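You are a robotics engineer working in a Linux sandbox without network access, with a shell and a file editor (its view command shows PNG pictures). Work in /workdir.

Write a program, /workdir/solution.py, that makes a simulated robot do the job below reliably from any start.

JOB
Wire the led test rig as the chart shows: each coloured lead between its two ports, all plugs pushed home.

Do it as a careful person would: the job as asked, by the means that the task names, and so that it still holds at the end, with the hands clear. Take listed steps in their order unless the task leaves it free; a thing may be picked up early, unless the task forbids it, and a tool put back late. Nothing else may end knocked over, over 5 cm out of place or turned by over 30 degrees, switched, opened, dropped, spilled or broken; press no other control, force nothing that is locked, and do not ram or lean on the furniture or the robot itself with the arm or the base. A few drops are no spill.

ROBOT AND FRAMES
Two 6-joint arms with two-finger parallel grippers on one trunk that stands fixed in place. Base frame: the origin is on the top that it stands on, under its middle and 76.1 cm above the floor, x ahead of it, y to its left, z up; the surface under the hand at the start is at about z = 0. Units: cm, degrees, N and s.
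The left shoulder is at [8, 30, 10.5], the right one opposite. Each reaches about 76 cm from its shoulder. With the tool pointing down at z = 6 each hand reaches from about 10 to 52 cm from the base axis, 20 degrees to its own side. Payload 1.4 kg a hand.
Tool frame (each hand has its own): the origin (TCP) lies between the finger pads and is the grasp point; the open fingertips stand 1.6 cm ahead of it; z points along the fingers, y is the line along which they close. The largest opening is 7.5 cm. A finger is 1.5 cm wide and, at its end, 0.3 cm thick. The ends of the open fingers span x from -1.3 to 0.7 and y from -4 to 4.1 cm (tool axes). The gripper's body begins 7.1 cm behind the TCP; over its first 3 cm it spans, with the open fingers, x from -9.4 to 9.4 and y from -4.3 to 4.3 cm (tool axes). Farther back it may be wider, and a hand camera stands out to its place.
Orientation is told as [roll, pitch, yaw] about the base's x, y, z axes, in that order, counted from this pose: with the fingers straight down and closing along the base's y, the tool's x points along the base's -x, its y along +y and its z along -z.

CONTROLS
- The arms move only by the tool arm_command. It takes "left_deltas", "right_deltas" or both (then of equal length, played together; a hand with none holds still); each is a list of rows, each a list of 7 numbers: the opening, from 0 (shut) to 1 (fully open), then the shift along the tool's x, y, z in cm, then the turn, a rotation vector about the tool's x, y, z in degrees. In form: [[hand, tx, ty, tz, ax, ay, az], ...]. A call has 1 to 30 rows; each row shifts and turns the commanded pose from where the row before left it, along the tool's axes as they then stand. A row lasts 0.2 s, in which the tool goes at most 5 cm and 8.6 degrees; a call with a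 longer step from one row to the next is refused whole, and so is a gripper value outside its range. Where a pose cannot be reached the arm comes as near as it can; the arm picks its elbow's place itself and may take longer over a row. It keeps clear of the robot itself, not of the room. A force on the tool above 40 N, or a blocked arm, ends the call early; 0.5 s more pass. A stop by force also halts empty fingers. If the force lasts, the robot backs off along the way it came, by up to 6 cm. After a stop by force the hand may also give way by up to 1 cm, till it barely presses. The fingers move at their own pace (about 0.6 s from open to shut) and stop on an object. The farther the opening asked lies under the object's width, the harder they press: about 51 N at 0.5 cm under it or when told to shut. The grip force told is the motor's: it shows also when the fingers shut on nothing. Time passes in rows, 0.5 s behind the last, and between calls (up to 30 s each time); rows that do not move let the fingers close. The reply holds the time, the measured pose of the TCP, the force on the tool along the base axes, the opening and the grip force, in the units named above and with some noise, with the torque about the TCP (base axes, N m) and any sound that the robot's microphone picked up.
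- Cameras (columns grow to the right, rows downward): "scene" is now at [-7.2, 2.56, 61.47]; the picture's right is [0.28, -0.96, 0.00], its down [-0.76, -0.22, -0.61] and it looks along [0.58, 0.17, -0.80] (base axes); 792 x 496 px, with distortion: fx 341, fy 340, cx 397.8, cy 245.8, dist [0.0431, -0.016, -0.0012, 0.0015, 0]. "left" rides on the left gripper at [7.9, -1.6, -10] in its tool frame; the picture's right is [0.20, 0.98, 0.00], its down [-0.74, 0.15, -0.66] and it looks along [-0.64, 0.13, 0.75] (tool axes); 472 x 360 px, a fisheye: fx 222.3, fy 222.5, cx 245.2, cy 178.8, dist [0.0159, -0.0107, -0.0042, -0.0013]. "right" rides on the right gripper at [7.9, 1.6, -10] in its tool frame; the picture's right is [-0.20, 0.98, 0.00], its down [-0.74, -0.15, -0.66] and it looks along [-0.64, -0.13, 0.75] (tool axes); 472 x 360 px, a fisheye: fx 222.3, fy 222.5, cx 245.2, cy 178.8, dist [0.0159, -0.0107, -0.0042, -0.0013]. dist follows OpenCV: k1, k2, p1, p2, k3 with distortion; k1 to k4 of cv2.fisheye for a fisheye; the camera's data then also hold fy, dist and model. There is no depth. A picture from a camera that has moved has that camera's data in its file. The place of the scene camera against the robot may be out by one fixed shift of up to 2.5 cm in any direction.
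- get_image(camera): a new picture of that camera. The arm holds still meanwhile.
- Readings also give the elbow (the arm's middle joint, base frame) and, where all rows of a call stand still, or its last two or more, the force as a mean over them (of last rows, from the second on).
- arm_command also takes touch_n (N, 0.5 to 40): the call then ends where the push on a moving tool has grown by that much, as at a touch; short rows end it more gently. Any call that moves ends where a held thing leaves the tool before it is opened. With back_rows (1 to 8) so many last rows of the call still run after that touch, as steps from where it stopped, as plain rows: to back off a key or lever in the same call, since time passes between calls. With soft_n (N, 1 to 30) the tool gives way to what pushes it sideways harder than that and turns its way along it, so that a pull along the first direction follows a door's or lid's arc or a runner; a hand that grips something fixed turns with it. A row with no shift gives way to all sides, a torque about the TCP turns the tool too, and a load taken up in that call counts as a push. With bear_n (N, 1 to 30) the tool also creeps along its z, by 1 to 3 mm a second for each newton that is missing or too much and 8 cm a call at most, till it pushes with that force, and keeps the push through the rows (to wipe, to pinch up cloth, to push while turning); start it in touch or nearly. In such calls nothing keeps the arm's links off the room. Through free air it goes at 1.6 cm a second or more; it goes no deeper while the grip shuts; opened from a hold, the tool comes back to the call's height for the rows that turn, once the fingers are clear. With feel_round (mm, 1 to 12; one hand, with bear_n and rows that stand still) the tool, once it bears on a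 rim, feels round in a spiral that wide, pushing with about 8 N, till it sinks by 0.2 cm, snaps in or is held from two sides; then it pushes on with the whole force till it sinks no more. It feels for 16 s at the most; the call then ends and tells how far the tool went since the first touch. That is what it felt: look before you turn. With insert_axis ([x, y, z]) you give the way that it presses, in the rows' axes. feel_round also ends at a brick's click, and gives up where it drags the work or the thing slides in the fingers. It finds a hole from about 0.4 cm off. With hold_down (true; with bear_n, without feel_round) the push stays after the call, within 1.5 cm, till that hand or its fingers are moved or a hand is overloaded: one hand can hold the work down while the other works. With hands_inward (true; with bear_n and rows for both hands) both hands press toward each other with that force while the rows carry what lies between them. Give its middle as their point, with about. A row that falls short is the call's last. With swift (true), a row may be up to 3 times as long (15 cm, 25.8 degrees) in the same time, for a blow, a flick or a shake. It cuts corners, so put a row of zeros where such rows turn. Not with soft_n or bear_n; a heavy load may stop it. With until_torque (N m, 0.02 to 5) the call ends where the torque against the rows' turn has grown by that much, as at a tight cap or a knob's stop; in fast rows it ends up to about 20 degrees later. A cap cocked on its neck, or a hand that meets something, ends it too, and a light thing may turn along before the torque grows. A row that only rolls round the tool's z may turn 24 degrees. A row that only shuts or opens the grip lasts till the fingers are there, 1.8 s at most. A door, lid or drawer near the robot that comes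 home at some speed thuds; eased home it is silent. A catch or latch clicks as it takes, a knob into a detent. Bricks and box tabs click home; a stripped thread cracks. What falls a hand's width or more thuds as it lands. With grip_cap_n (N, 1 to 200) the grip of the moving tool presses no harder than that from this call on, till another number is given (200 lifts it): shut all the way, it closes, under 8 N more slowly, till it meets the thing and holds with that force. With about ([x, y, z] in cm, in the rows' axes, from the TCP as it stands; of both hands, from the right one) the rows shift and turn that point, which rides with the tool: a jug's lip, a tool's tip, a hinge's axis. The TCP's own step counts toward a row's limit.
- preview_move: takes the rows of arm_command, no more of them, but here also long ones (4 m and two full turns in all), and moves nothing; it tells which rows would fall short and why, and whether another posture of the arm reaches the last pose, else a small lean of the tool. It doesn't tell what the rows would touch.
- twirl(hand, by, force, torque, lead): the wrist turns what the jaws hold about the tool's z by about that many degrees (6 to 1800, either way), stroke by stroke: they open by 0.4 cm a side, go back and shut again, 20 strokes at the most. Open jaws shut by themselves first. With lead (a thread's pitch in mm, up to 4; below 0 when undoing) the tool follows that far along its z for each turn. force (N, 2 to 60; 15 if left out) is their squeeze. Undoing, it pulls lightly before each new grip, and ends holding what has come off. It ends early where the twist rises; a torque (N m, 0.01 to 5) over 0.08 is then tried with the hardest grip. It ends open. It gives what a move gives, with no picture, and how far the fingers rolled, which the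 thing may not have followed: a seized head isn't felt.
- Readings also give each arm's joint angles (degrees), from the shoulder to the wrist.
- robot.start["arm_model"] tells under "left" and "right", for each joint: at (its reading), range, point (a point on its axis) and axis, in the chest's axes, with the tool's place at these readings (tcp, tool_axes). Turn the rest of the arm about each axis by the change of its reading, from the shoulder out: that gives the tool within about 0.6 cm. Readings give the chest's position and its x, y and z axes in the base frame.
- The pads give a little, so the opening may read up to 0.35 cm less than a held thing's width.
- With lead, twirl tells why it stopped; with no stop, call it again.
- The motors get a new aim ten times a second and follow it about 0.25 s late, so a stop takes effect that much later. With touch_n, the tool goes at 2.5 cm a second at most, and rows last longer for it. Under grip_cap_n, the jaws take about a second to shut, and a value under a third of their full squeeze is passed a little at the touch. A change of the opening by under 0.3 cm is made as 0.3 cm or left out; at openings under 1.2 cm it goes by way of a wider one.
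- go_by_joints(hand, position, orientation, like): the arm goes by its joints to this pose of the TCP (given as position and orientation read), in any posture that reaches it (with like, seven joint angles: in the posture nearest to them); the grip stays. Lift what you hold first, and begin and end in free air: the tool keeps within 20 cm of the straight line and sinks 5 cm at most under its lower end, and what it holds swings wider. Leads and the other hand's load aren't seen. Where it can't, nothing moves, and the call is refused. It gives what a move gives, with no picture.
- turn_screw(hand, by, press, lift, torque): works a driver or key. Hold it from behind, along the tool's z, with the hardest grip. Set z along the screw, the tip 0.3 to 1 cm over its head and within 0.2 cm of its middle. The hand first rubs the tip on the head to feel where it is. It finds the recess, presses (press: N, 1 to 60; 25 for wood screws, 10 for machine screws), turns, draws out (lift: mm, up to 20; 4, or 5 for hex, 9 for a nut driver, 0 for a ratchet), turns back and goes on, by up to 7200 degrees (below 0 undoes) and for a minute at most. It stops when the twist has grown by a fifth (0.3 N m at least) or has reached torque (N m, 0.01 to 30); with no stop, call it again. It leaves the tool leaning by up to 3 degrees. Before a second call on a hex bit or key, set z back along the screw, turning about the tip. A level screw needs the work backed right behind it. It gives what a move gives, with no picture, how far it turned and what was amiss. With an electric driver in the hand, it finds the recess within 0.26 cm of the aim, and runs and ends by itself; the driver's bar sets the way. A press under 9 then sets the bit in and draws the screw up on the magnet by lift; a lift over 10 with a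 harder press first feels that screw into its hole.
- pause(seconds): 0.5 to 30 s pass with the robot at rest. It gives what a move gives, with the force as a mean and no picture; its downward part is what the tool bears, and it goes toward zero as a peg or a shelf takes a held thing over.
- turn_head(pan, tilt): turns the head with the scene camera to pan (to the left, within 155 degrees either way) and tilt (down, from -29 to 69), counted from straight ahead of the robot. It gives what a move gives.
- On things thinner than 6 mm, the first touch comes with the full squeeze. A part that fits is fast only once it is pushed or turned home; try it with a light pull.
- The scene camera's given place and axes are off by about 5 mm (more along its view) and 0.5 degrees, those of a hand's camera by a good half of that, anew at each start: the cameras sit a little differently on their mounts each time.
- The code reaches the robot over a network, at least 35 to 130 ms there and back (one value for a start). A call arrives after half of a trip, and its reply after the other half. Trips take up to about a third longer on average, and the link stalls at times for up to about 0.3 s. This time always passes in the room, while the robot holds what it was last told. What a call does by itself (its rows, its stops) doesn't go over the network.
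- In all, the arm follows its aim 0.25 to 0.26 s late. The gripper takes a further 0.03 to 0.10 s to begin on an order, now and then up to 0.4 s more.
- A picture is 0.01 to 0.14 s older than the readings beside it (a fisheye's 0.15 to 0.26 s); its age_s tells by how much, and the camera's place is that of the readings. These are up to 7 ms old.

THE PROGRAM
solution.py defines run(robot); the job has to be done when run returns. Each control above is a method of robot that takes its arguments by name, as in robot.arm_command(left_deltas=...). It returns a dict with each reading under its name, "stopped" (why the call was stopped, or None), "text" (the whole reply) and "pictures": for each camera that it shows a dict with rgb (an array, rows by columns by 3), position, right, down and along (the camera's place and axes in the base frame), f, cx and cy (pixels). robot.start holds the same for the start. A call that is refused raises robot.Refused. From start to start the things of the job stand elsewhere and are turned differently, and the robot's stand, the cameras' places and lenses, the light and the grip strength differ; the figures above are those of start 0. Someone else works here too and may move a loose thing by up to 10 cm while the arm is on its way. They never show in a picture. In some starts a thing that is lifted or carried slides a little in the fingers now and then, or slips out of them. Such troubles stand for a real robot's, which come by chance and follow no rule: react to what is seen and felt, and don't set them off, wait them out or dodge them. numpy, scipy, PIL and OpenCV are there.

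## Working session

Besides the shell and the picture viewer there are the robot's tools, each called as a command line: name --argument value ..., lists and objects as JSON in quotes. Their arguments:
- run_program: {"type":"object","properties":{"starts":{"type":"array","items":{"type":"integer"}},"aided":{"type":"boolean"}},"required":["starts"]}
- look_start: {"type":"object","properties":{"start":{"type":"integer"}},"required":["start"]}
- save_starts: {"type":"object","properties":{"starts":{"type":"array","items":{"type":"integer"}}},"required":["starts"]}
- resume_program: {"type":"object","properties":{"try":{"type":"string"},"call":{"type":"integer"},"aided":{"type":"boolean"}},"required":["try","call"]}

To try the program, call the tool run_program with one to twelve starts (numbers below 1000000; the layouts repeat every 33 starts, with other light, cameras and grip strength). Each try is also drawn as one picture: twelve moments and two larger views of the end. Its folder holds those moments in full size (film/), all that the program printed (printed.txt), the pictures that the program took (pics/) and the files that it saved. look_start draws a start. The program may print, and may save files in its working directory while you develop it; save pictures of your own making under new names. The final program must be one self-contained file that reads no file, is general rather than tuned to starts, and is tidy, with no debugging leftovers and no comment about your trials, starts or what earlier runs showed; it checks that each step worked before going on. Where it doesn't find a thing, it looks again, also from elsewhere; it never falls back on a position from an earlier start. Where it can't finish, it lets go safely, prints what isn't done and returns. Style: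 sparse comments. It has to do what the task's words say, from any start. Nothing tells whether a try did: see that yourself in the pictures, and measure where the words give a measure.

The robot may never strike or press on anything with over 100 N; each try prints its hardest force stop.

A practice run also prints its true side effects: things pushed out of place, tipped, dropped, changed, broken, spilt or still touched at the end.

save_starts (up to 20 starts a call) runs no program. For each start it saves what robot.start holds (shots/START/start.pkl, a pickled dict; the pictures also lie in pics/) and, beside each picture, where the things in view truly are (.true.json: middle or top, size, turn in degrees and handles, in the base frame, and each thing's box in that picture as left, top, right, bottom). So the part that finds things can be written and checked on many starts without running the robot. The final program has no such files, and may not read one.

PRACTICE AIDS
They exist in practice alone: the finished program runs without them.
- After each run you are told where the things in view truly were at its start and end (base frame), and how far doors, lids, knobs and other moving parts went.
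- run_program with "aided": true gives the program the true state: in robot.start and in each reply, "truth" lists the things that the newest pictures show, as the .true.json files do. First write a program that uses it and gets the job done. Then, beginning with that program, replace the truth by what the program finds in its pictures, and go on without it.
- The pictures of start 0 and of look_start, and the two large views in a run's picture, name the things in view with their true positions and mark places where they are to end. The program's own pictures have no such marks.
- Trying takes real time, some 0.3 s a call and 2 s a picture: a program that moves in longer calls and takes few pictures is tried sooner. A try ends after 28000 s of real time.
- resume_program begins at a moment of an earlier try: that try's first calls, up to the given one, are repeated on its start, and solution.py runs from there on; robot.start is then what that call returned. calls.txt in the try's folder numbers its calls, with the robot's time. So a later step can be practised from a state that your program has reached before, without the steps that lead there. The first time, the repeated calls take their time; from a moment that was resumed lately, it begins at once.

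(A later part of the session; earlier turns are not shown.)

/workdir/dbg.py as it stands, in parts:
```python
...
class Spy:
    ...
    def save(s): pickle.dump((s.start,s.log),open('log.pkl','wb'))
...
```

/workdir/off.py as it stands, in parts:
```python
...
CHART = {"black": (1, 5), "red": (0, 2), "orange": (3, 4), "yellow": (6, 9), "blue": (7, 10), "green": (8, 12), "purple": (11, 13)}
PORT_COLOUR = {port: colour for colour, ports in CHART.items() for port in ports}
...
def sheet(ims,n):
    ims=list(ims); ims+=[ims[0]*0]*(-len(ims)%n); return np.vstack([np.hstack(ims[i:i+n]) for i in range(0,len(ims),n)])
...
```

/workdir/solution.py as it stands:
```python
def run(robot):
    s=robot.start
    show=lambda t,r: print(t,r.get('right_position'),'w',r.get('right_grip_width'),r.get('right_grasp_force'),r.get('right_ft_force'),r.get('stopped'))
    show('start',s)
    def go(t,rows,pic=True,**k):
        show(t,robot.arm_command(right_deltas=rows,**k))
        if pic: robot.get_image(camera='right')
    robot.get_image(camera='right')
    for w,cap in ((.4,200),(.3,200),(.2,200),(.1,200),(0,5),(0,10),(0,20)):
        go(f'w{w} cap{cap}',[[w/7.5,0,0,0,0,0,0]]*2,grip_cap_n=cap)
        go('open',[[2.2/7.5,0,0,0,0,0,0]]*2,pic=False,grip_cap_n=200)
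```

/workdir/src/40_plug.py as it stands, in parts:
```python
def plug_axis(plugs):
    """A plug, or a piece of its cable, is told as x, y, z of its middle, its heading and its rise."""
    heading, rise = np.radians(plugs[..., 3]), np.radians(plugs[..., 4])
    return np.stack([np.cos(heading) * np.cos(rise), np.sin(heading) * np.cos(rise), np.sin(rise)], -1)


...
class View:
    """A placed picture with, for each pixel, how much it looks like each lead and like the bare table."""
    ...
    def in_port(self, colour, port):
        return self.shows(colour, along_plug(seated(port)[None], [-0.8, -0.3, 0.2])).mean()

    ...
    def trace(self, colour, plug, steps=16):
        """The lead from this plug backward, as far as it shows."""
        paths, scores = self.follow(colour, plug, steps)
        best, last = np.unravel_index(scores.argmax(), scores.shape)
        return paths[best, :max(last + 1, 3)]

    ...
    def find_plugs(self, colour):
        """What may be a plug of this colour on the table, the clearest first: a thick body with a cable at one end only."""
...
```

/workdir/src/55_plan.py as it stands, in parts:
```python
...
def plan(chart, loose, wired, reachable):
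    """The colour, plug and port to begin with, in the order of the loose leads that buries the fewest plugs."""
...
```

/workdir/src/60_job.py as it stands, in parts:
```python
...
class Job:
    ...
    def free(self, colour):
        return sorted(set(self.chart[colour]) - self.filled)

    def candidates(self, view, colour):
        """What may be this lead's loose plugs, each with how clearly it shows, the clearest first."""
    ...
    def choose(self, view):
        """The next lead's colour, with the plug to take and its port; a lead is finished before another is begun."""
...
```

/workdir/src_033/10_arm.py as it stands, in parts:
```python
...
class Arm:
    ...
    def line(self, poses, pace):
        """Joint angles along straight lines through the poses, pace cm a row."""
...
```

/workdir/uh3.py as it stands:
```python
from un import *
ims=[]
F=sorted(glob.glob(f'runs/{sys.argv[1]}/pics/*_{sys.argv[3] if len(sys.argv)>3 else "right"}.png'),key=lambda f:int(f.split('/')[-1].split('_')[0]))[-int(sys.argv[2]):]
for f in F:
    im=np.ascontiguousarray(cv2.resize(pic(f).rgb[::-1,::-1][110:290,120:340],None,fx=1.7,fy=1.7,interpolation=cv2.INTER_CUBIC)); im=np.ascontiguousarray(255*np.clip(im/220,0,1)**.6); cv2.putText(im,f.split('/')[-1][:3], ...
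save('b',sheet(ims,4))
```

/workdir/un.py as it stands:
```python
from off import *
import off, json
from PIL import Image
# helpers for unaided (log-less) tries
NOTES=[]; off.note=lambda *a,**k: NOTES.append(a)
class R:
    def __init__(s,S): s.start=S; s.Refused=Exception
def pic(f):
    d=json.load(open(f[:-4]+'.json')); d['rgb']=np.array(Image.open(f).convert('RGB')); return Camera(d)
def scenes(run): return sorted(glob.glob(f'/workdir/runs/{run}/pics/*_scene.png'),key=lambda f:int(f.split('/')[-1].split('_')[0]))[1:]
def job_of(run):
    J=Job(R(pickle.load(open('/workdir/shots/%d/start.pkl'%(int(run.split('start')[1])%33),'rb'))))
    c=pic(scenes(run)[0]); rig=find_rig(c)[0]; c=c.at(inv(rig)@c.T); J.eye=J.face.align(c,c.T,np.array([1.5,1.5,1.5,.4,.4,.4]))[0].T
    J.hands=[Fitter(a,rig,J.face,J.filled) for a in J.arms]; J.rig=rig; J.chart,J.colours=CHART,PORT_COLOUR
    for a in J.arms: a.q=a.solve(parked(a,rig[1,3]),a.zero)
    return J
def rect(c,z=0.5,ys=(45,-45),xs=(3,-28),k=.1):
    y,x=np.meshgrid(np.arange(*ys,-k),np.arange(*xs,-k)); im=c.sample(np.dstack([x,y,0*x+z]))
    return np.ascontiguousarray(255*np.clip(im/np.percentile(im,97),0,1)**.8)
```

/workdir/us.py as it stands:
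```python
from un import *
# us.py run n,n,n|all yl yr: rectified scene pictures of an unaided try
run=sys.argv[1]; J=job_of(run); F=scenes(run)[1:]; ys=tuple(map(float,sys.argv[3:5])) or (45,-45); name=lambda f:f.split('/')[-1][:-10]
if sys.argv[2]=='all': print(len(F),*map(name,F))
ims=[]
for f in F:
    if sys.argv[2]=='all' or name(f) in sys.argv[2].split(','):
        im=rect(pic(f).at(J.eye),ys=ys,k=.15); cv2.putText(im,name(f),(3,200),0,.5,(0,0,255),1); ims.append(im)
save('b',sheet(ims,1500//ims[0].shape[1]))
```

resume_program --try "034_start6019" --call 290

```text
start 6019: the program ran to its end; ended at 432 s after 22 calls; force stops 0; side effects: rg yellow lead is still touched; picture: runs/037_start6019/film.png
truly, at the start (base frame, cm): black test lead middle [26.4, 34.1, 0.3]; black test plug middle [37.0, 34.2, 0.6], turned -102.0 degrees; black test plug middle [36.1, 29.7, 0.6], turned -102.0 degrees; red test lead middle [23.4, 21.5, 0.3]; red test plug middle [33.7, 24.1, 0.6], turned -88.0 degrees; red test plug middle [33.8, 19.5, 0.6], turned -88.0 degrees; orange test lead middle [21.9, 15.0, 0.3]; orange test plug middle [32.5, 14.7, 0.6], turned -104.0 degrees; orange test plug middle [31.4, 10.3, 0.6], turned -104.0 degrees; blue test lead middle [25.4, 2.7, 0.3]; blue test plug middle [35.9, 4.4, 0.6], turned -93.0 degrees; blue test plug middle [35.6, -0.2, 0.6], turned -93.0 degrees; yellow test lead middle [19.9, -8.0, 0.3]; yellow test plug middle [30.4, -4.6, 0.6], turned -79.0 degrees; yellow test plug middle [29.8, -9.1, 0.6], turned -82.0 degrees; green test lead middle [22.4, -15.9, 0.3]
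truly, at the end (base frame, cm): black test lead middle [26.4, 34.1, 0.3]; black test plug middle [37.0, 34.2, 0.6], turned -102.0 degrees; black test plug middle [36.1, 29.7, 0.6], turned -102.0 degrees; red test lead middle [33.5, 30.1, 2.2]; red test plug middle [43.4, 35.6, 4.0], turned -90.0 degrees; red test plug middle [43.4, 24.6, 4.0], turned -90.0 degrees; orange test lead middle [21.9, 15.0, 0.3]; orange test plug middle [32.5, 14.7, 0.6], turned -104.0 degrees; orange test plug middle [31.4, 10.3, 0.6], turned -104.0 degrees; blue test lead middle [34.3, -5.2, 1.4]; blue test plug middle [42.5, 6.5, 0.7], turned -47.0 degrees; blue test plug middle [43.4, -13.6, 4.0], turned -90.0 degrees; yellow test lead middle [34.0, -1.5, 1.9]; yellow test plug middle [43.4, 5.5, 4.0], turned -92.0 degrees; yellow test plug middle [43.4, -9.4, 4.0], turned -90.0 degrees; green test lead middle [34.5, -14.8, 2.2]
start [38.14, 3.09, 1.81] w 2.2 0.0 [0.2, 0.5, 2.7] None
w0.4 cap200 [38.13, 3.1, 1.77] w 0.4 0.6 [-0.5, -1.7, 5.6] None
open [38.18, 3.12, 1.77] w 2.18 0.2 [-1.3, -1.8, 7.5] None
w0.3 cap200 [38.23, 3.1, 1.76] w 0.32 4.2 [-1.2, -1.1, 5.5] None
open [38.21, 3.17, 1.74] w 2.2 0.1 [-1.4, -1.7, 6.0] None
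w0.2 cap200 [38.26, 3.21, 1.74] w 0.32 6.6 [-1.8, -1.7, 6.1] None
open [38.26, 3.22, 1.75] w 2.2 0.0 [-0.6, 0.1, 4.7] None
w0.1 cap200 [38.27, 3.22, 1.76] w 0.12 53.0 [-0.5, -1.1, 4.6] None
open [38.32, 3.23, 1.79] w 2.2 0.1 [0.0, -1.5, 1.7] None
w0 cap5 [38.33, 3.26, 1.74] w 0.32 7.6 [-1.2, -1.6, 3.8] None
open [38.36, 3.24, 1.74] w 2.2 0.1 [-0.1, -1.0, 3.0] None
w0 cap10 [38.37, 3.28, 1.77] w 0.28 12.2 [-1.2, -1.2, 1.9] None
open [38.37, 3.26, 1.75] w 2.16 0.1 [0.2, -0.4, 1.8] None
w0 cap20 [38.38, 3.31, 1.77] w 0.22 22.0 [-0.9, -0.2, 1.9] None
open [38.4, 3.28, 1.75] w 2.22 0.1 [-0.1, -0.2, 3.3] None
```

```bash
cd /workdir && python3 uh3.py 037_start6019 8
```

```text
(no output)
```

View /workdir/v/b.png

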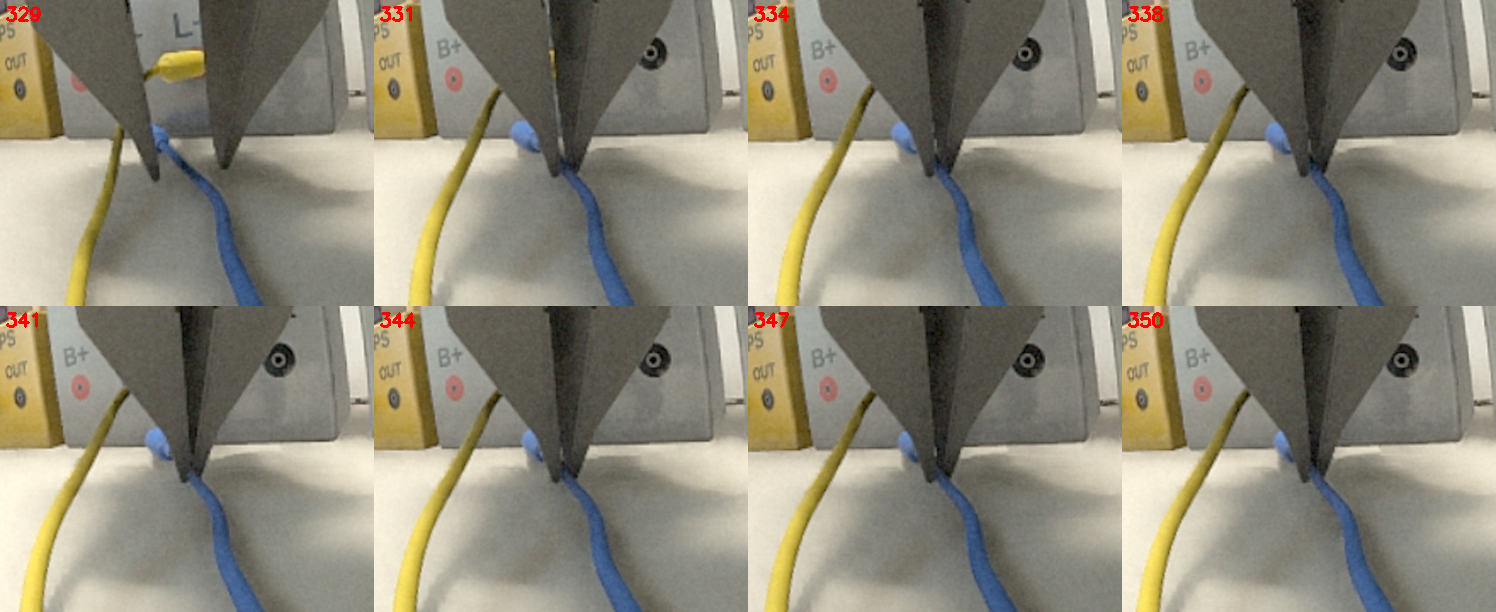

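```bash
cd /workdir && cp final_034.py solution.py; python3 us.py 034_start6016 all 38 -8; ls runs/034_start6016/pics | grep png | sort -n | tail -24 | tr '\n' ' '
```

```text
37 023 066 111 151 193 232 267 304 340 361 377 416 451 491 526 563 581 598 616 641 656 672 688 708 723 738 753 768 783 925 947 1082 1097 1135 1156 1176 1236
1113_left.png 1115_left.png 1118_left.png 1121_left.png 1135_scene.png 1138_left.png 1140_left.png 1148_left.png 1156_scene.png 1159_left.png 1166_left.png 1176_scene.png 1179_right.png 1181_right.png 1190_right.png 1193_right.png 1195_right.png 1198_right.png 1203_right.png 1213_right.png 1215_right.png 1218_right.png 1223_right.png 1236_scene.png 
```

View /workdir/v/b.png

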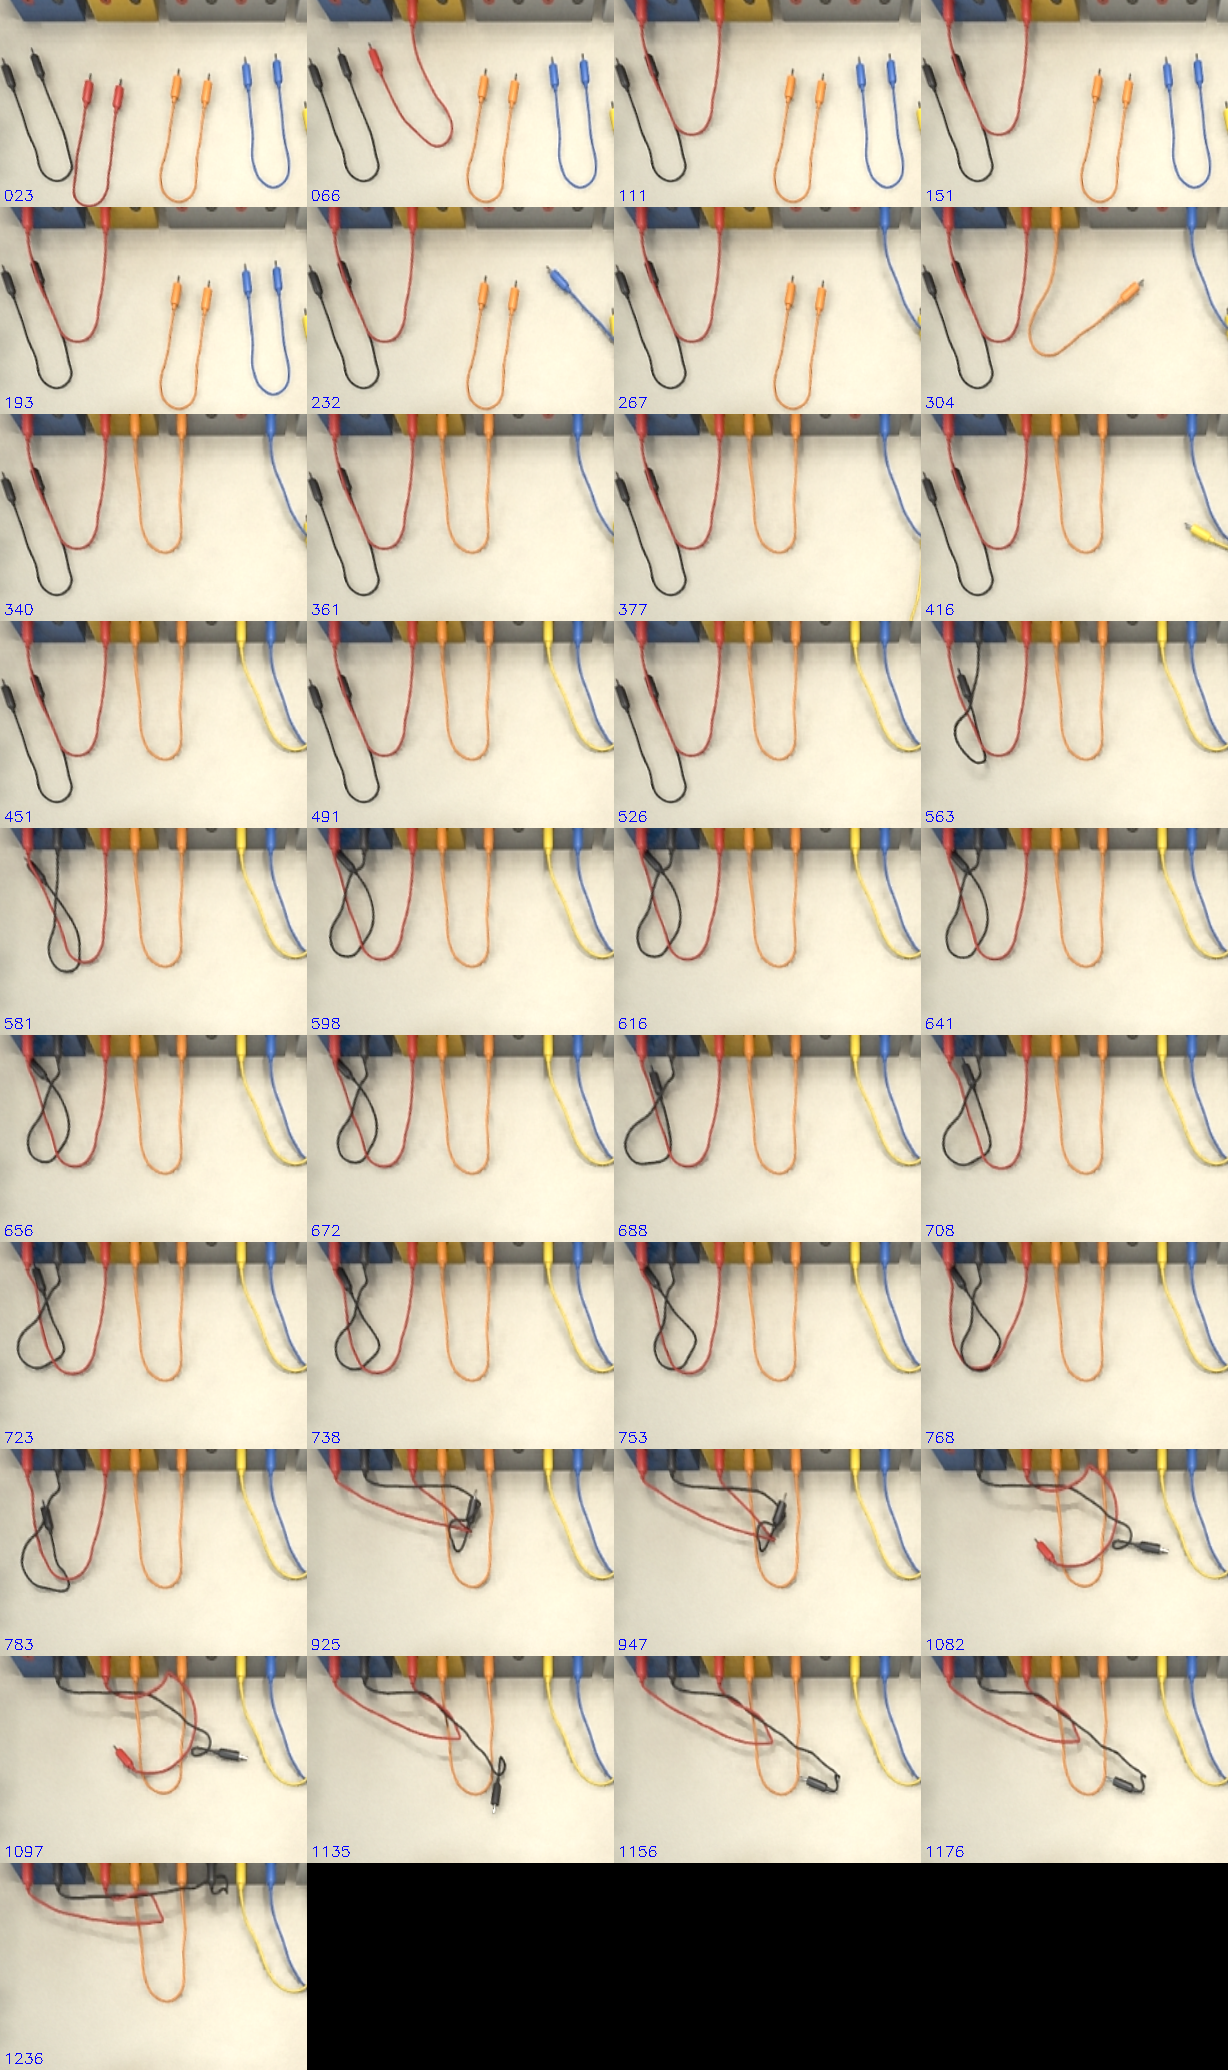

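```bash
cd /workdir && cat > c5.py <<'E'
from un import *
run='034_start6016'; J=job_of(run)
v=View(pic(f'runs/{run}/pics/526_scene.png').at(J.eye)); J.filled.update(set(range(14))-{1,5}); J.home.update(J.filled)
for p,c in v.find_plugs('black')[:5]: print(p,c)
print(J.choose(v))
p=J.candidates(v,'black')[0][1]; path=v.trace('black',p,52); print(len(path),path[-3:])
ends=[x[1] for x in J.candidates(v,'black')]
print(plan(J.chart,{'black':ends},[c for c in J.chart if c!='black'],J.reachable))
E
python3 c5.py; python3 uh3.py 034_start6016 4
```

```text
[-8.65 36.45  0.64 17.96  0.  ] 1.2688670969765277
[-30.39 -33.74   0.64 -25.05   0.  ] 0.9620372302852769
[-30.7   35.89   0.64   8.86   0.  ] 0.842433741072369
[-31.67 -38.33   0.64  58.62   0.  ] 0.6882745354894081
[  -7.03   32.      0.64 -154.61    0.  ] 0.6451679121876747
('black', array([-8.65, 36.45,  0.64, 17.96,  0.  ]), 1)
55 [[ -6.92  32.23   0.64 197.96   0.  ]
 [ -6.25  32.45   0.64 197.96   0.  ]
 [ -5.59  32.67   0.64 197.96   0.  ]]
('black', array([  -7.03,   32.  ,    0.64, -154.61,    0.  ]), 1)
```

View /workdir/v/b.png

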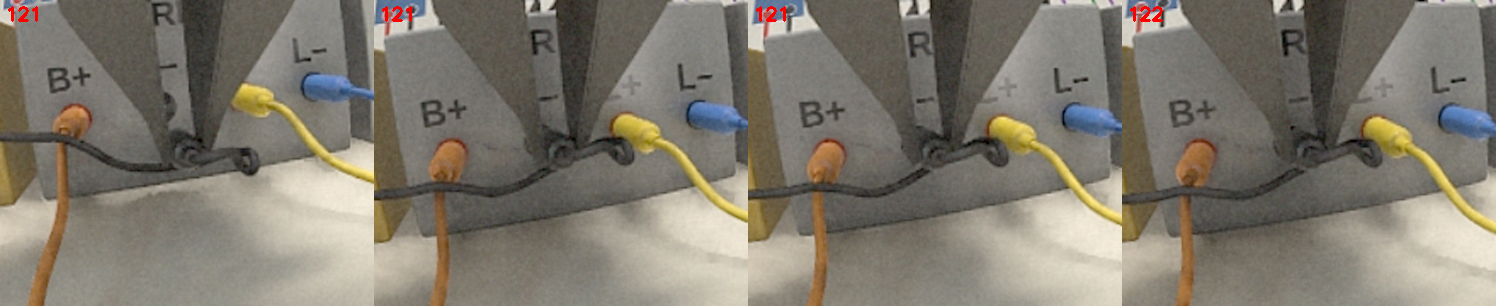

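View /workdir/runs/034_start6016/film.png

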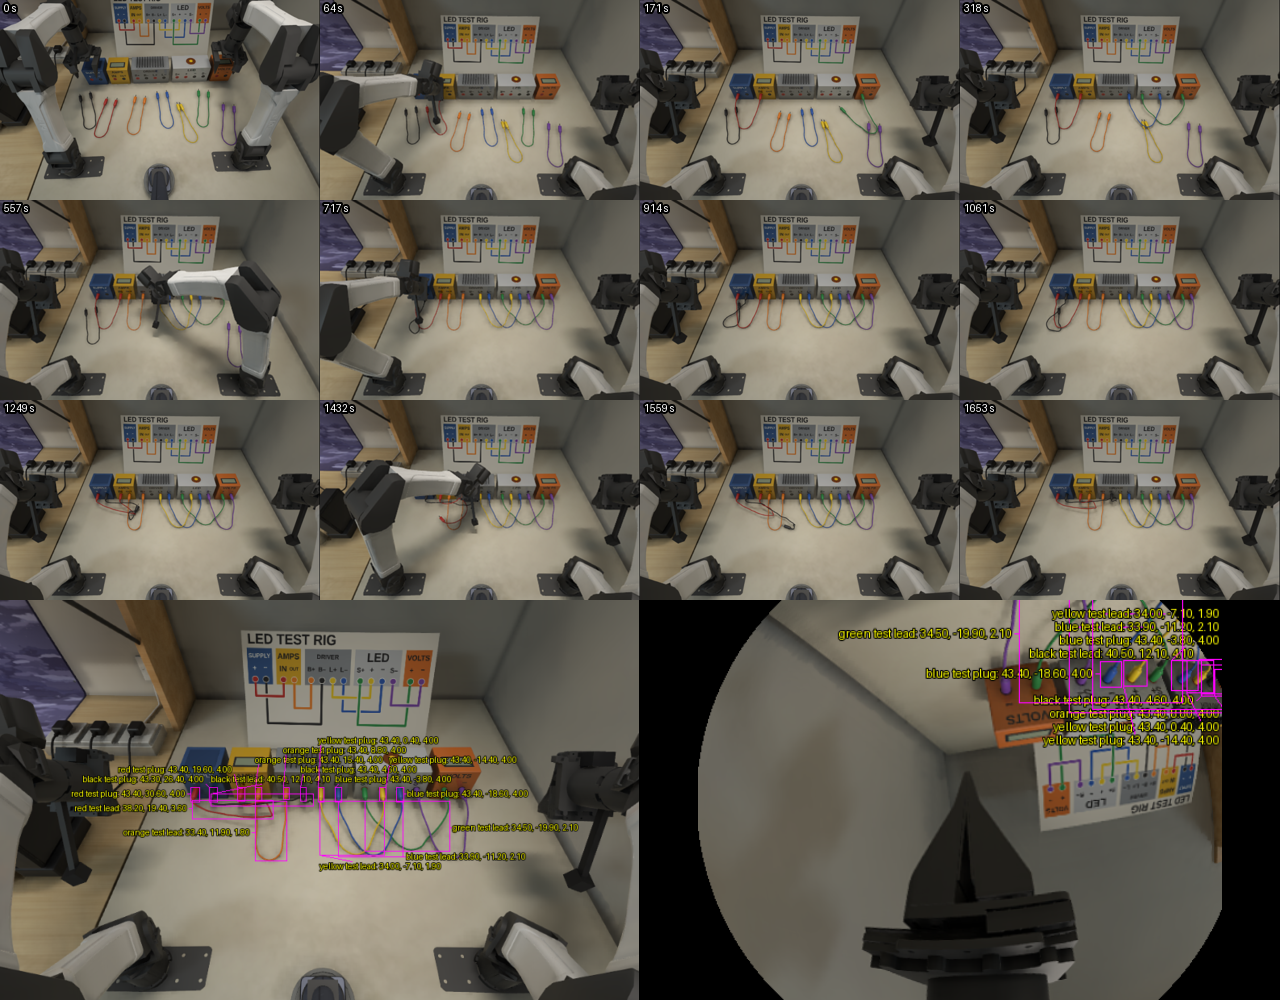

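```bash
cd /workdir && cat > c6.py <<'E'
from un import *
from multiprocessing import Pool
def one(run):
    out=[]; J=job_of(run); prev={}; seen=set()
    for f in scenes(run)[1:]:
        v=View(pic(f).at(J.eye)); J.filled.clear(); J.filled.update(p for p in range(14) if v.in_port(PORT_COLOUR[p],p)>.55)
        if any(len(J.free(c))==1 for c in CHART): continue
        for c in CHART:
            if len(J.free(c))<2: continue
            F=J.candidates(v,c); ends=[p for s,p in F if s>.8]
            if len(ends)==1:
                path=v.trace(c,ends[0],52); e=np.r_[path[-3,:3],path[-3,3]%360-180,0]
                key=(c,*np.round(ends[0][:2]/2))
                if key in seen: continue
                seen.add(key)
                im=rect(v.camera,ys=(ends[0][1]+15,ends[0][1]-14.9),xs=(2,-30),k=.15)
                px=lambda p:(int((ends[0][1]+15-p[1])/.15),int((2-p[0])/.15))
                cv2.circle(im,px(ends[0]),9,(0,200,0),1); cv2.circle(im,px(e),9,(255,0,255),1); cv2.line(im,px(e),px(e[:3]+3*plug_axis(e)),(255,0,255),1)
                cv2.putText(im,f'{run[:3]} {run[9:]} {f.split("/")[-1][:3]} {c[:3]} {len(path)}',(2,208),0,.42,(0,0,255),1); out.append(im[:214,:200])
    return out
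runs=[r.split('/')[-1] for k in ('028','032','033','034') for r in sorted(glob.glob(f'runs/{k}_start*'))]
with Pool(4) as p: ims=sum(p.map(one,runs),[])
print(len(runs),len(ims)); save('b',sheet(ims[:49],7))
E
time timeout 570 python3 c6.py
```

```text
48 54
real	4m37.618s
user	9m5.597s
sys	0m0.886s
```

View /workdir/v/b.png

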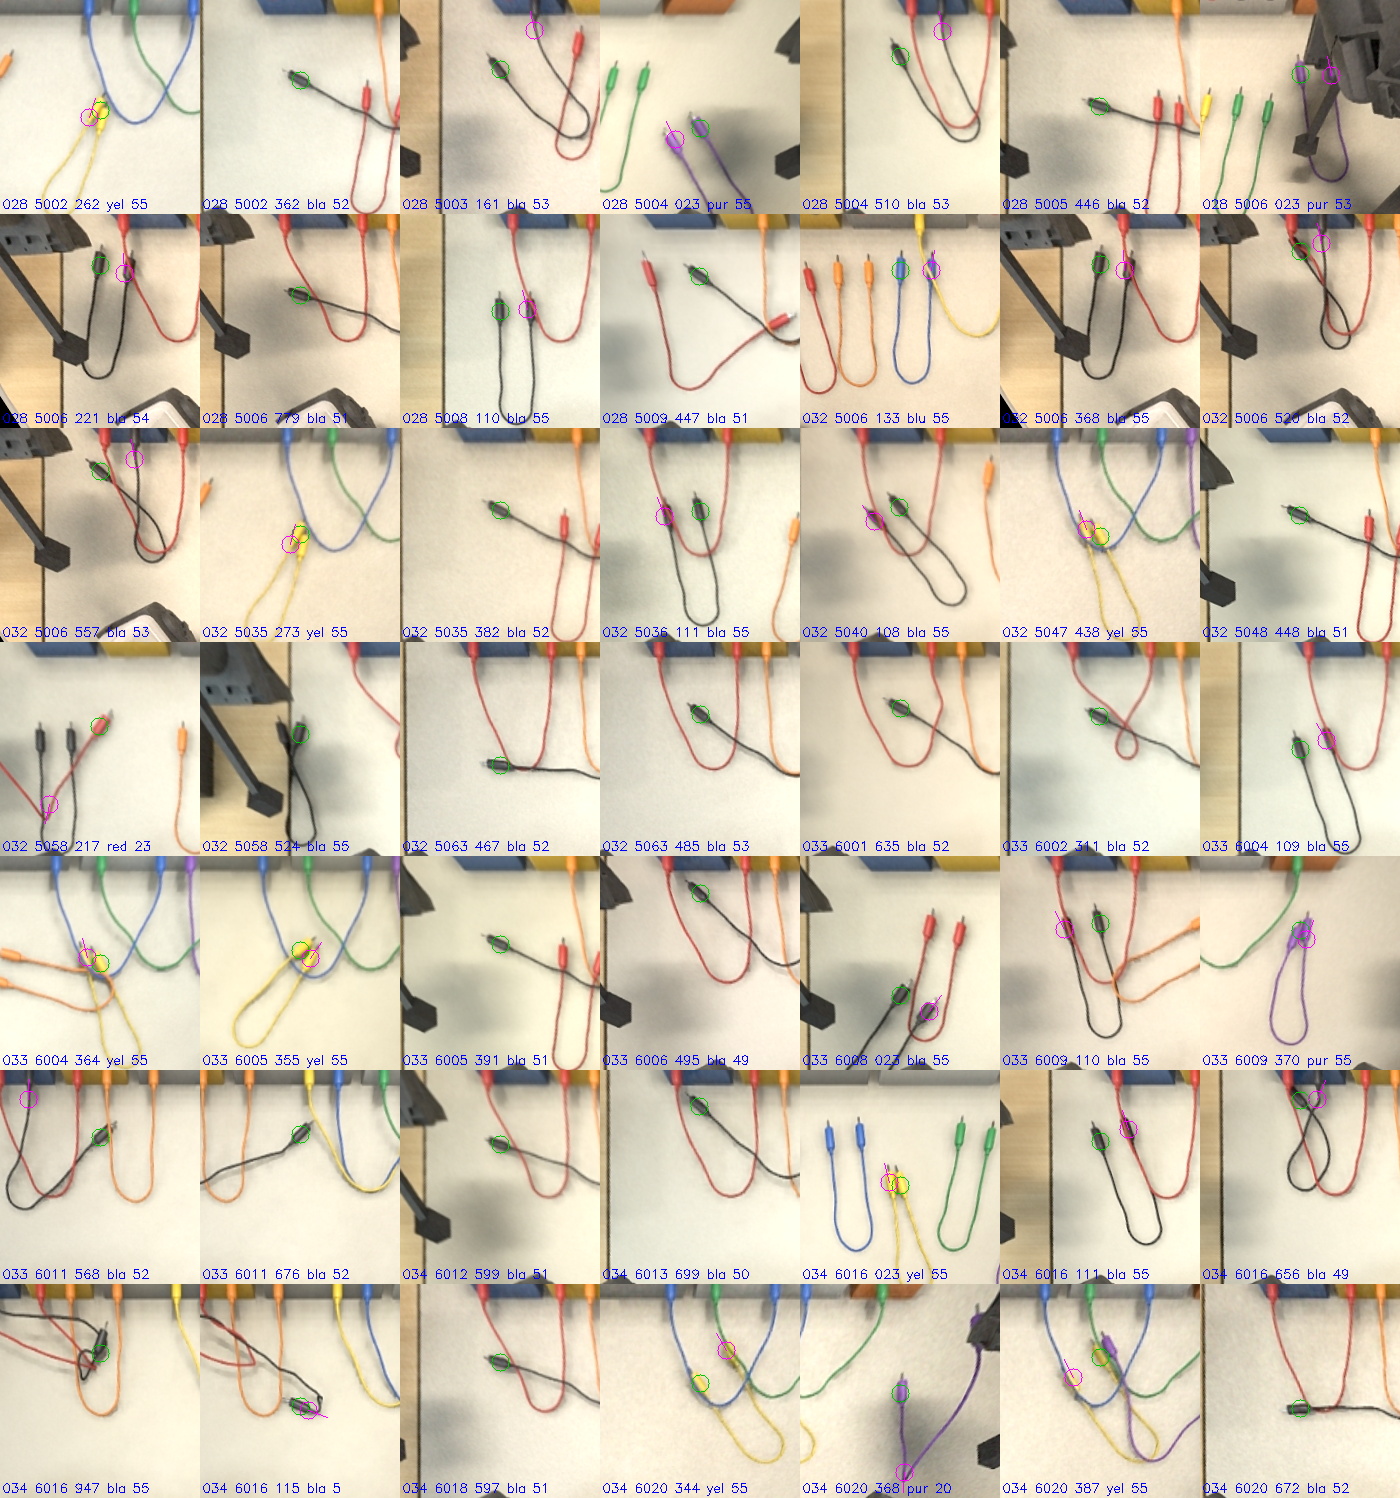

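```bash
cd /workdir && ls runs/034_start6020/pics | grep png | sort -n | awk -F_ '$1>=300 && $1<=420' | tr '\n' ' '; python3 - <<'E'
from un import *
run='034_start6020'; F=[f for f in sorted(glob.glob(f'runs/{run}/pics/*.png'),key=lambda f:int(f.split('/')[-1].split('_')[0])) if 344<=int(f.split('/')[-1].split('_')[0])<=387]
ims=[]
for f in F:
    r=pic(f).rgb
    im=cv2.resize(r[150:350,400:650],(375,300)) if 'scene' in f else cv2.resize(r[::-1,::-1][100:300,105:355],(375,300))
    im=np.ascontiguousarray(255*np.clip(im/220,0,1)**.7); cv2.putText(im,f.split('/')[-1][:-4],(5,20),0,.6,(255,0,0),2); ims.append(im)
save('b',sheet(ims,4))
E
```

```text
305_scene.png 308_left.png 310_left.png 317_left.png 321_left.png 323_left.png 326_left.png 331_left.png 344_scene.png 347_right.png 349_right.png 357_right.png 368_scene.png 371_right.png 373_right.png 380_right.png 387_scene.png 390_right.png 392_right.png 399_right.png 403_right.png 405_right.png 408_right.png 411_right.png 
```

View /workdir/v/b.png

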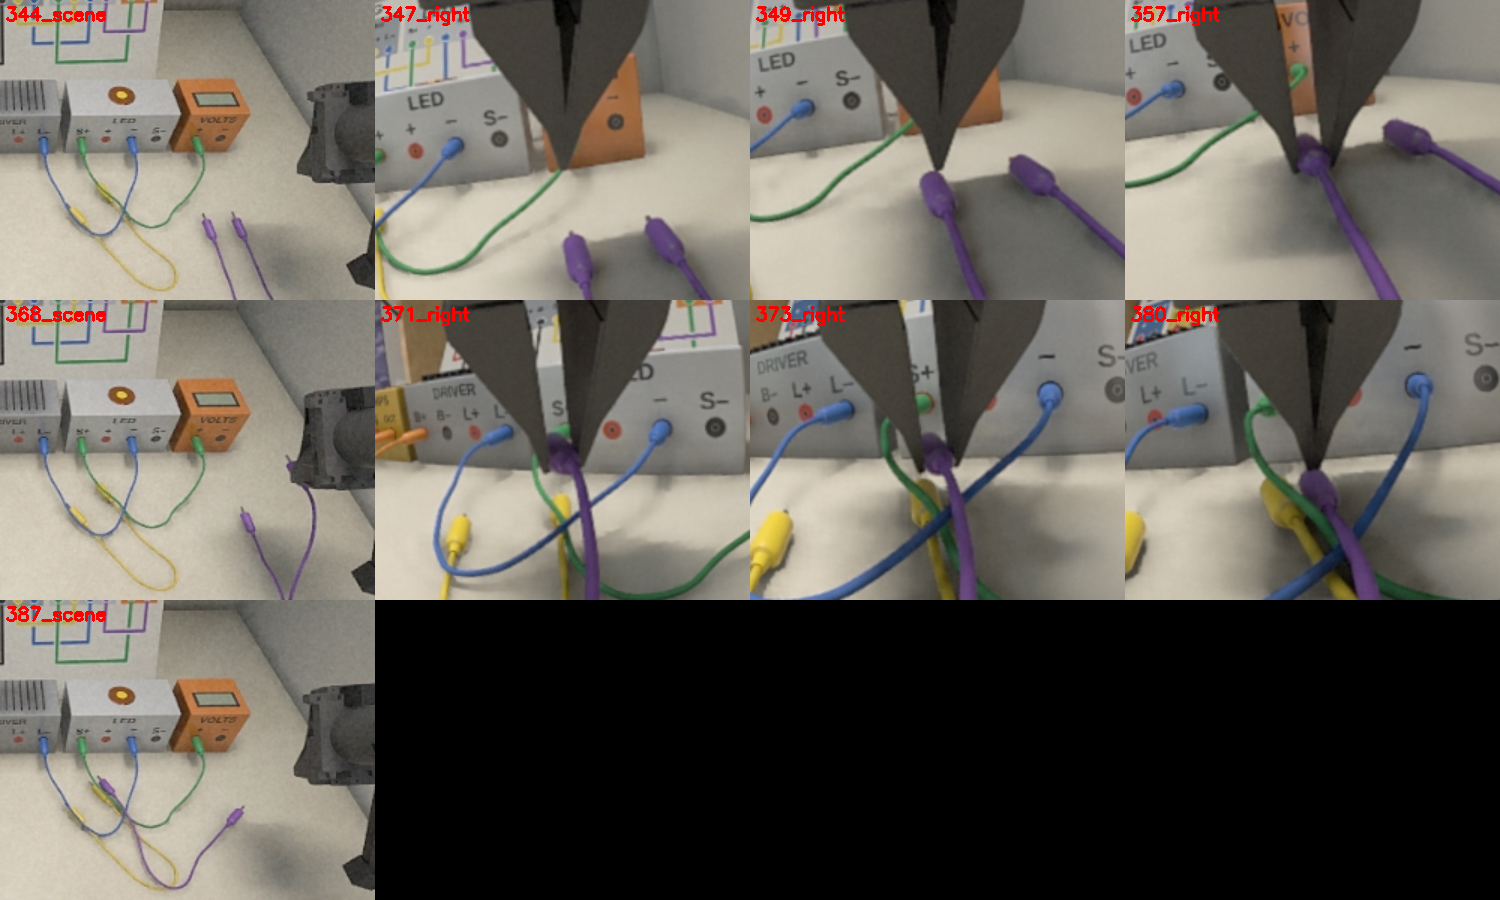

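```bash
cd /workdir && grep -n get_image runs/034_start6020/calls.txt | awk -F: '$1>295 && $1<350' | tr '\n' ';'; echo; sed -n 305,336p runs/034_start6020/calls.txt | tr '\n' ';'; cat > solution.py <<'E'
def run(robot):
    print(robot.start['text'][:900])
E
```

```text
307:307 443.0 s get_image;310:310 448.7 s get_image;312:312 450.3 s get_image;320:320 460.4 s get_image;330:330 471.0 s get_image;333:333 477.6 s get_image;335:335 480.5 s get_image;342:342 490.0 s get_image;348:348 497.7 s get_image;
305 442.1 s arm_command;306 442.9 s go_by_joints;307 443.0 s get_image;308 447.4 s arm_command;309 448.6 s arm_command;310 448.7 s get_image;311 450.2 s arm_command;312 450.3 s get_image;313 451.7 s arm_command;314 452.7 s arm_command;315 453.9 s arm_command;316 455.3 s arm_command;317 456.9 s arm_command;318 459.3 s arm_command;319 460.3 s arm_command;320 460.4 s get_image;321 461.8 s arm_command;322 463.2 s arm_command;323 464.0 s arm_command;324 465.2 s arm_command;325 466.0 s arm_command;326 466.9 s arm_command;327 468.2 s arm_command;328 470.1 s arm_command;329 470.9 s go_by_joints;330 471.0 s get_image;331 476.3 s arm_command;332 477.5 s arm_command;333 477.6 s get_image;334 480.4 s arm_command;335 480.5 s get_image;336 482.1 s arm_command;
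```

resume_program --try "034_start6020" --call 322

```text
start 6020: the program ran to its end; ended at 463 s after 0 calls; force stops 0; side effects: rg purple lead a is still touched; picture: runs/038_start6020/film.png
truly, at the start (base frame, cm): black test lead middle [19.0, 22.9, 0.4]; black test plug middle [28.5, 27.4, 0.6], turned -75.0 degrees; black test plug middle [29.7, 23.3, 0.6], turned -78.0 degrees; red test lead middle [20.5, 17.1, 0.3]; red test plug middle [31.2, 17.1, 0.6], turned -99.0 degrees; red test plug middle [30.1, 12.6, 0.6], turned -103.0 degrees; orange test lead middle [23.3, 6.2, 0.3]; orange test plug middle [34.8, 6.3, 0.6], turned -97.0 degrees; orange test plug middle [31.4, -0.3, 0.6], turned -113.0 degrees; blue test lead middle [24.4, -2.7, 0.3]; blue test plug middle [34.4, -2.9, 0.6], turned -108.0 degrees; blue test plug middle [34.2, -7.9, 0.6], turned -107.0 degrees; yellow test lead middle [25.4, -21.1, 0.3]; yellow test plug middle [31.7, -13.4, 0.6], turned -61.0 degrees; yellow test plug middle [36.6, -18.1, 0.6], turned -64.0 degrees; green test lead middle [26.5, -24.0, 0.5]
truly, at the end (base frame, cm): black test lead middle [19.1, 22.8, 0.3]; black test plug middle [28.5, 27.4, 0.7], turned -75.0 degrees; black test plug middle [29.7, 23.3, 0.7], turned -78.0 degrees; red test lead middle [33.5, 19.9, 2.1]; red test plug middle [43.4, 25.6, 4.0], turned -90.0 degrees; red test plug middle [43.4, 14.6, 4.0], turned -90.0 degrees; orange test lead middle [33.3, 7.2, 2.1]; orange test plug middle [43.4, 10.4, 4.0], turned -90.0 degrees; orange test plug middle [43.4, 3.8, 4.0], turned -91.0 degrees; blue test lead middle [33.8, -16.2, 2.4]; blue test plug middle [43.4, -8.8, 4.0], turned -90.0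 degrees; blue test plug middle [43.4, -23.6, 4.0], turned -90.0 degrees; yellow test lead middle [25.6, -21.2, 0.3]; yellow test plug middle [31.9, -13.2, 0.7], turned -56.0 degrees; yellow test plug middle [36.5, -18.1, 0.7], turned -65.0 degrees; green test lead middle [34.6, -24.8, 2.1]
t: 463.2
left_position: [26.86, 36.58, 18.58]
left_orientation: [1.0, -41.4, -1.2]
left_ft_force: [-0.9, 0.0, -2.4]
left_ft_torque: [0.06, -0.07, 0.02]
left_grip_width: 0.0
left_grasp_force: 39.2
left_joint angles: [-26.2, -36.8, 0.0, 121.8, 56.6, 73.2, -21.1]
left_elbow: [-6.41, 23.91, 31.6]
right_position: [27.89, -32.98, 1.45]
right_orientation: [3.2, -38.6, -0.7]
right_ft_force: [2.5, 0.0, 0.5]
right_ft_torque: [-0.01, -0.21, -0.09]
right_grip_width: 1.14
right_grasp_force: 49.6
right_joint angles: [-14.4, -33.0, 0.0, 159.1, 16.7, 78.4, -10.8]
right_elbow: [-6.01, -26.89, 32.59]
right hand out of reach, approached as far as the arm can: row 2 (row 2: the arm would meet the robot's body; short by 0.6 cm and 0.0 degrees)
right joints allow a turn about the tool's z of: [140.0, -100.0]
chest position: [-0.0, -0.01, 10.51]
chest axes: [[1.0, 0.0, 0.0], [0.0, 1.0, 0.0], [0.0, 0.0, 1.0]]
h
```

resume_program --try "034_start6020" --call 325

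```text
start 6020: the program ran to its end; ended at 466 s after 0 calls; force stops 0; side effects: none; picture: runs/039_start6020/film.png
truly, at the start (base frame, cm): black test lead middle [19.0, 22.9, 0.4]; black test plug middle [28.5, 27.4, 0.6], turned -75.0 degrees; black test plug middle [29.7, 23.3, 0.6], turned -78.0 degrees; red test lead middle [20.5, 17.1, 0.3]; red test plug middle [31.2, 17.1, 0.6], turned -99.0 degrees; red test plug middle [30.1, 12.6, 0.6], turned -103.0 degrees; orange test lead middle [23.3, 6.2, 0.3]; orange test plug middle [34.8, 6.3, 0.6], turned -97.0 degrees; orange test plug middle [31.4, -0.3, 0.6], turned -113.0 degrees; blue test lead middle [24.4, -2.7, 0.3]; blue test plug middle [34.4, -2.9, 0.6], turned -108.0 degrees; blue test plug middle [34.2, -7.9, 0.6], turned -107.0 degrees; yellow test lead middle [25.4, -21.1, 0.3]; yellow test plug middle [31.7, -13.4, 0.6], turned -61.0 degrees; yellow test plug middle [36.6, -18.1, 0.6], turned -64.0 degrees; green test lead middle [26.5, -24.0, 0.5]
truly, at the end (base frame, cm): black test lead middle [19.1, 22.8, 0.3]; black test plug middle [28.5, 27.4, 0.7], turned -75.0 degrees; black test plug middle [29.7, 23.3, 0.7], turned -78.0 degrees; red test lead middle [33.5, 19.9, 2.1]; red test plug middle [43.4, 25.6, 4.0], turned -90.0 degrees; red test plug middle [43.4, 14.6, 4.0], turned -90.0 degrees; orange test lead middle [33.3, 7.2, 2.1]; orange test plug middle [43.4, 10.4, 4.0], turned -90.0 degrees; orange test plug middle [43.4, 3.8, 4.0], turned -91.0 degrees; blue test lead middle [33.8, -16.2, 2.4]; blue test plug middle [43.4, -8.8, 4.0], turned -90.0 degrees; blue test plug middle [43.4, -23.6, 4.0], turned -90.0 degrees; yellow test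 lead middle [25.6, -21.2, 0.3]; yellow test plug middle [31.9, -13.2, 0.7], turned -56.0 degrees; yellow test plug middle [36.5, -18.1, 0.7], turned -65.0 degrees; green test lead middle [34.6, -24.8, 2.1]
t: 466.0
left_position: [26.87, 36.58, 18.61]
left_orientation: [1.0, -41.4, -1.2]
left_ft_force: [-0.8, 0.0, -2.3]
left_ft_torque: [0.06, -0.07, 0.02]
left_grip_width: 0.0
left_grasp_force: 39.2
left_joint angles: [-26.2, -36.8, 0.0, 121.8, 56.6, 73.2, -21.1]
left_elbow: [-6.41, 23.91, 31.6]
right_position: [27.83, -33.15, 1.47]
right_orientation: [2.5, -38.4, -0.6]
right_ft_force: [2.5, -0.3, 0.4]
right_ft_torque: [-0.01, -0.16, -0.1]
right_grip_width: 2.16
right_grasp_force: 0.0
right_joint angles: [-14.4, -33.0, 0.0, 158.9, 17.0, 79.0, -11.0]
right_elbow: [-6.01, -26.89, 32.59]
right hand out of reach, approached as far as the arm can: row 1 (row 1: the arm would meet the robot's body; short by 2.1 cm and 1.0 degrees)
right joints allow a turn about the tool's z of: [140.0, -100.0]
chest position: [-0.0, -0.01, 10.51]
chest axes: [[1.0, 0.0, 0.0], [0.0, 1.0, 0.0], [0.0, 0.0, 1.0]]
he
```

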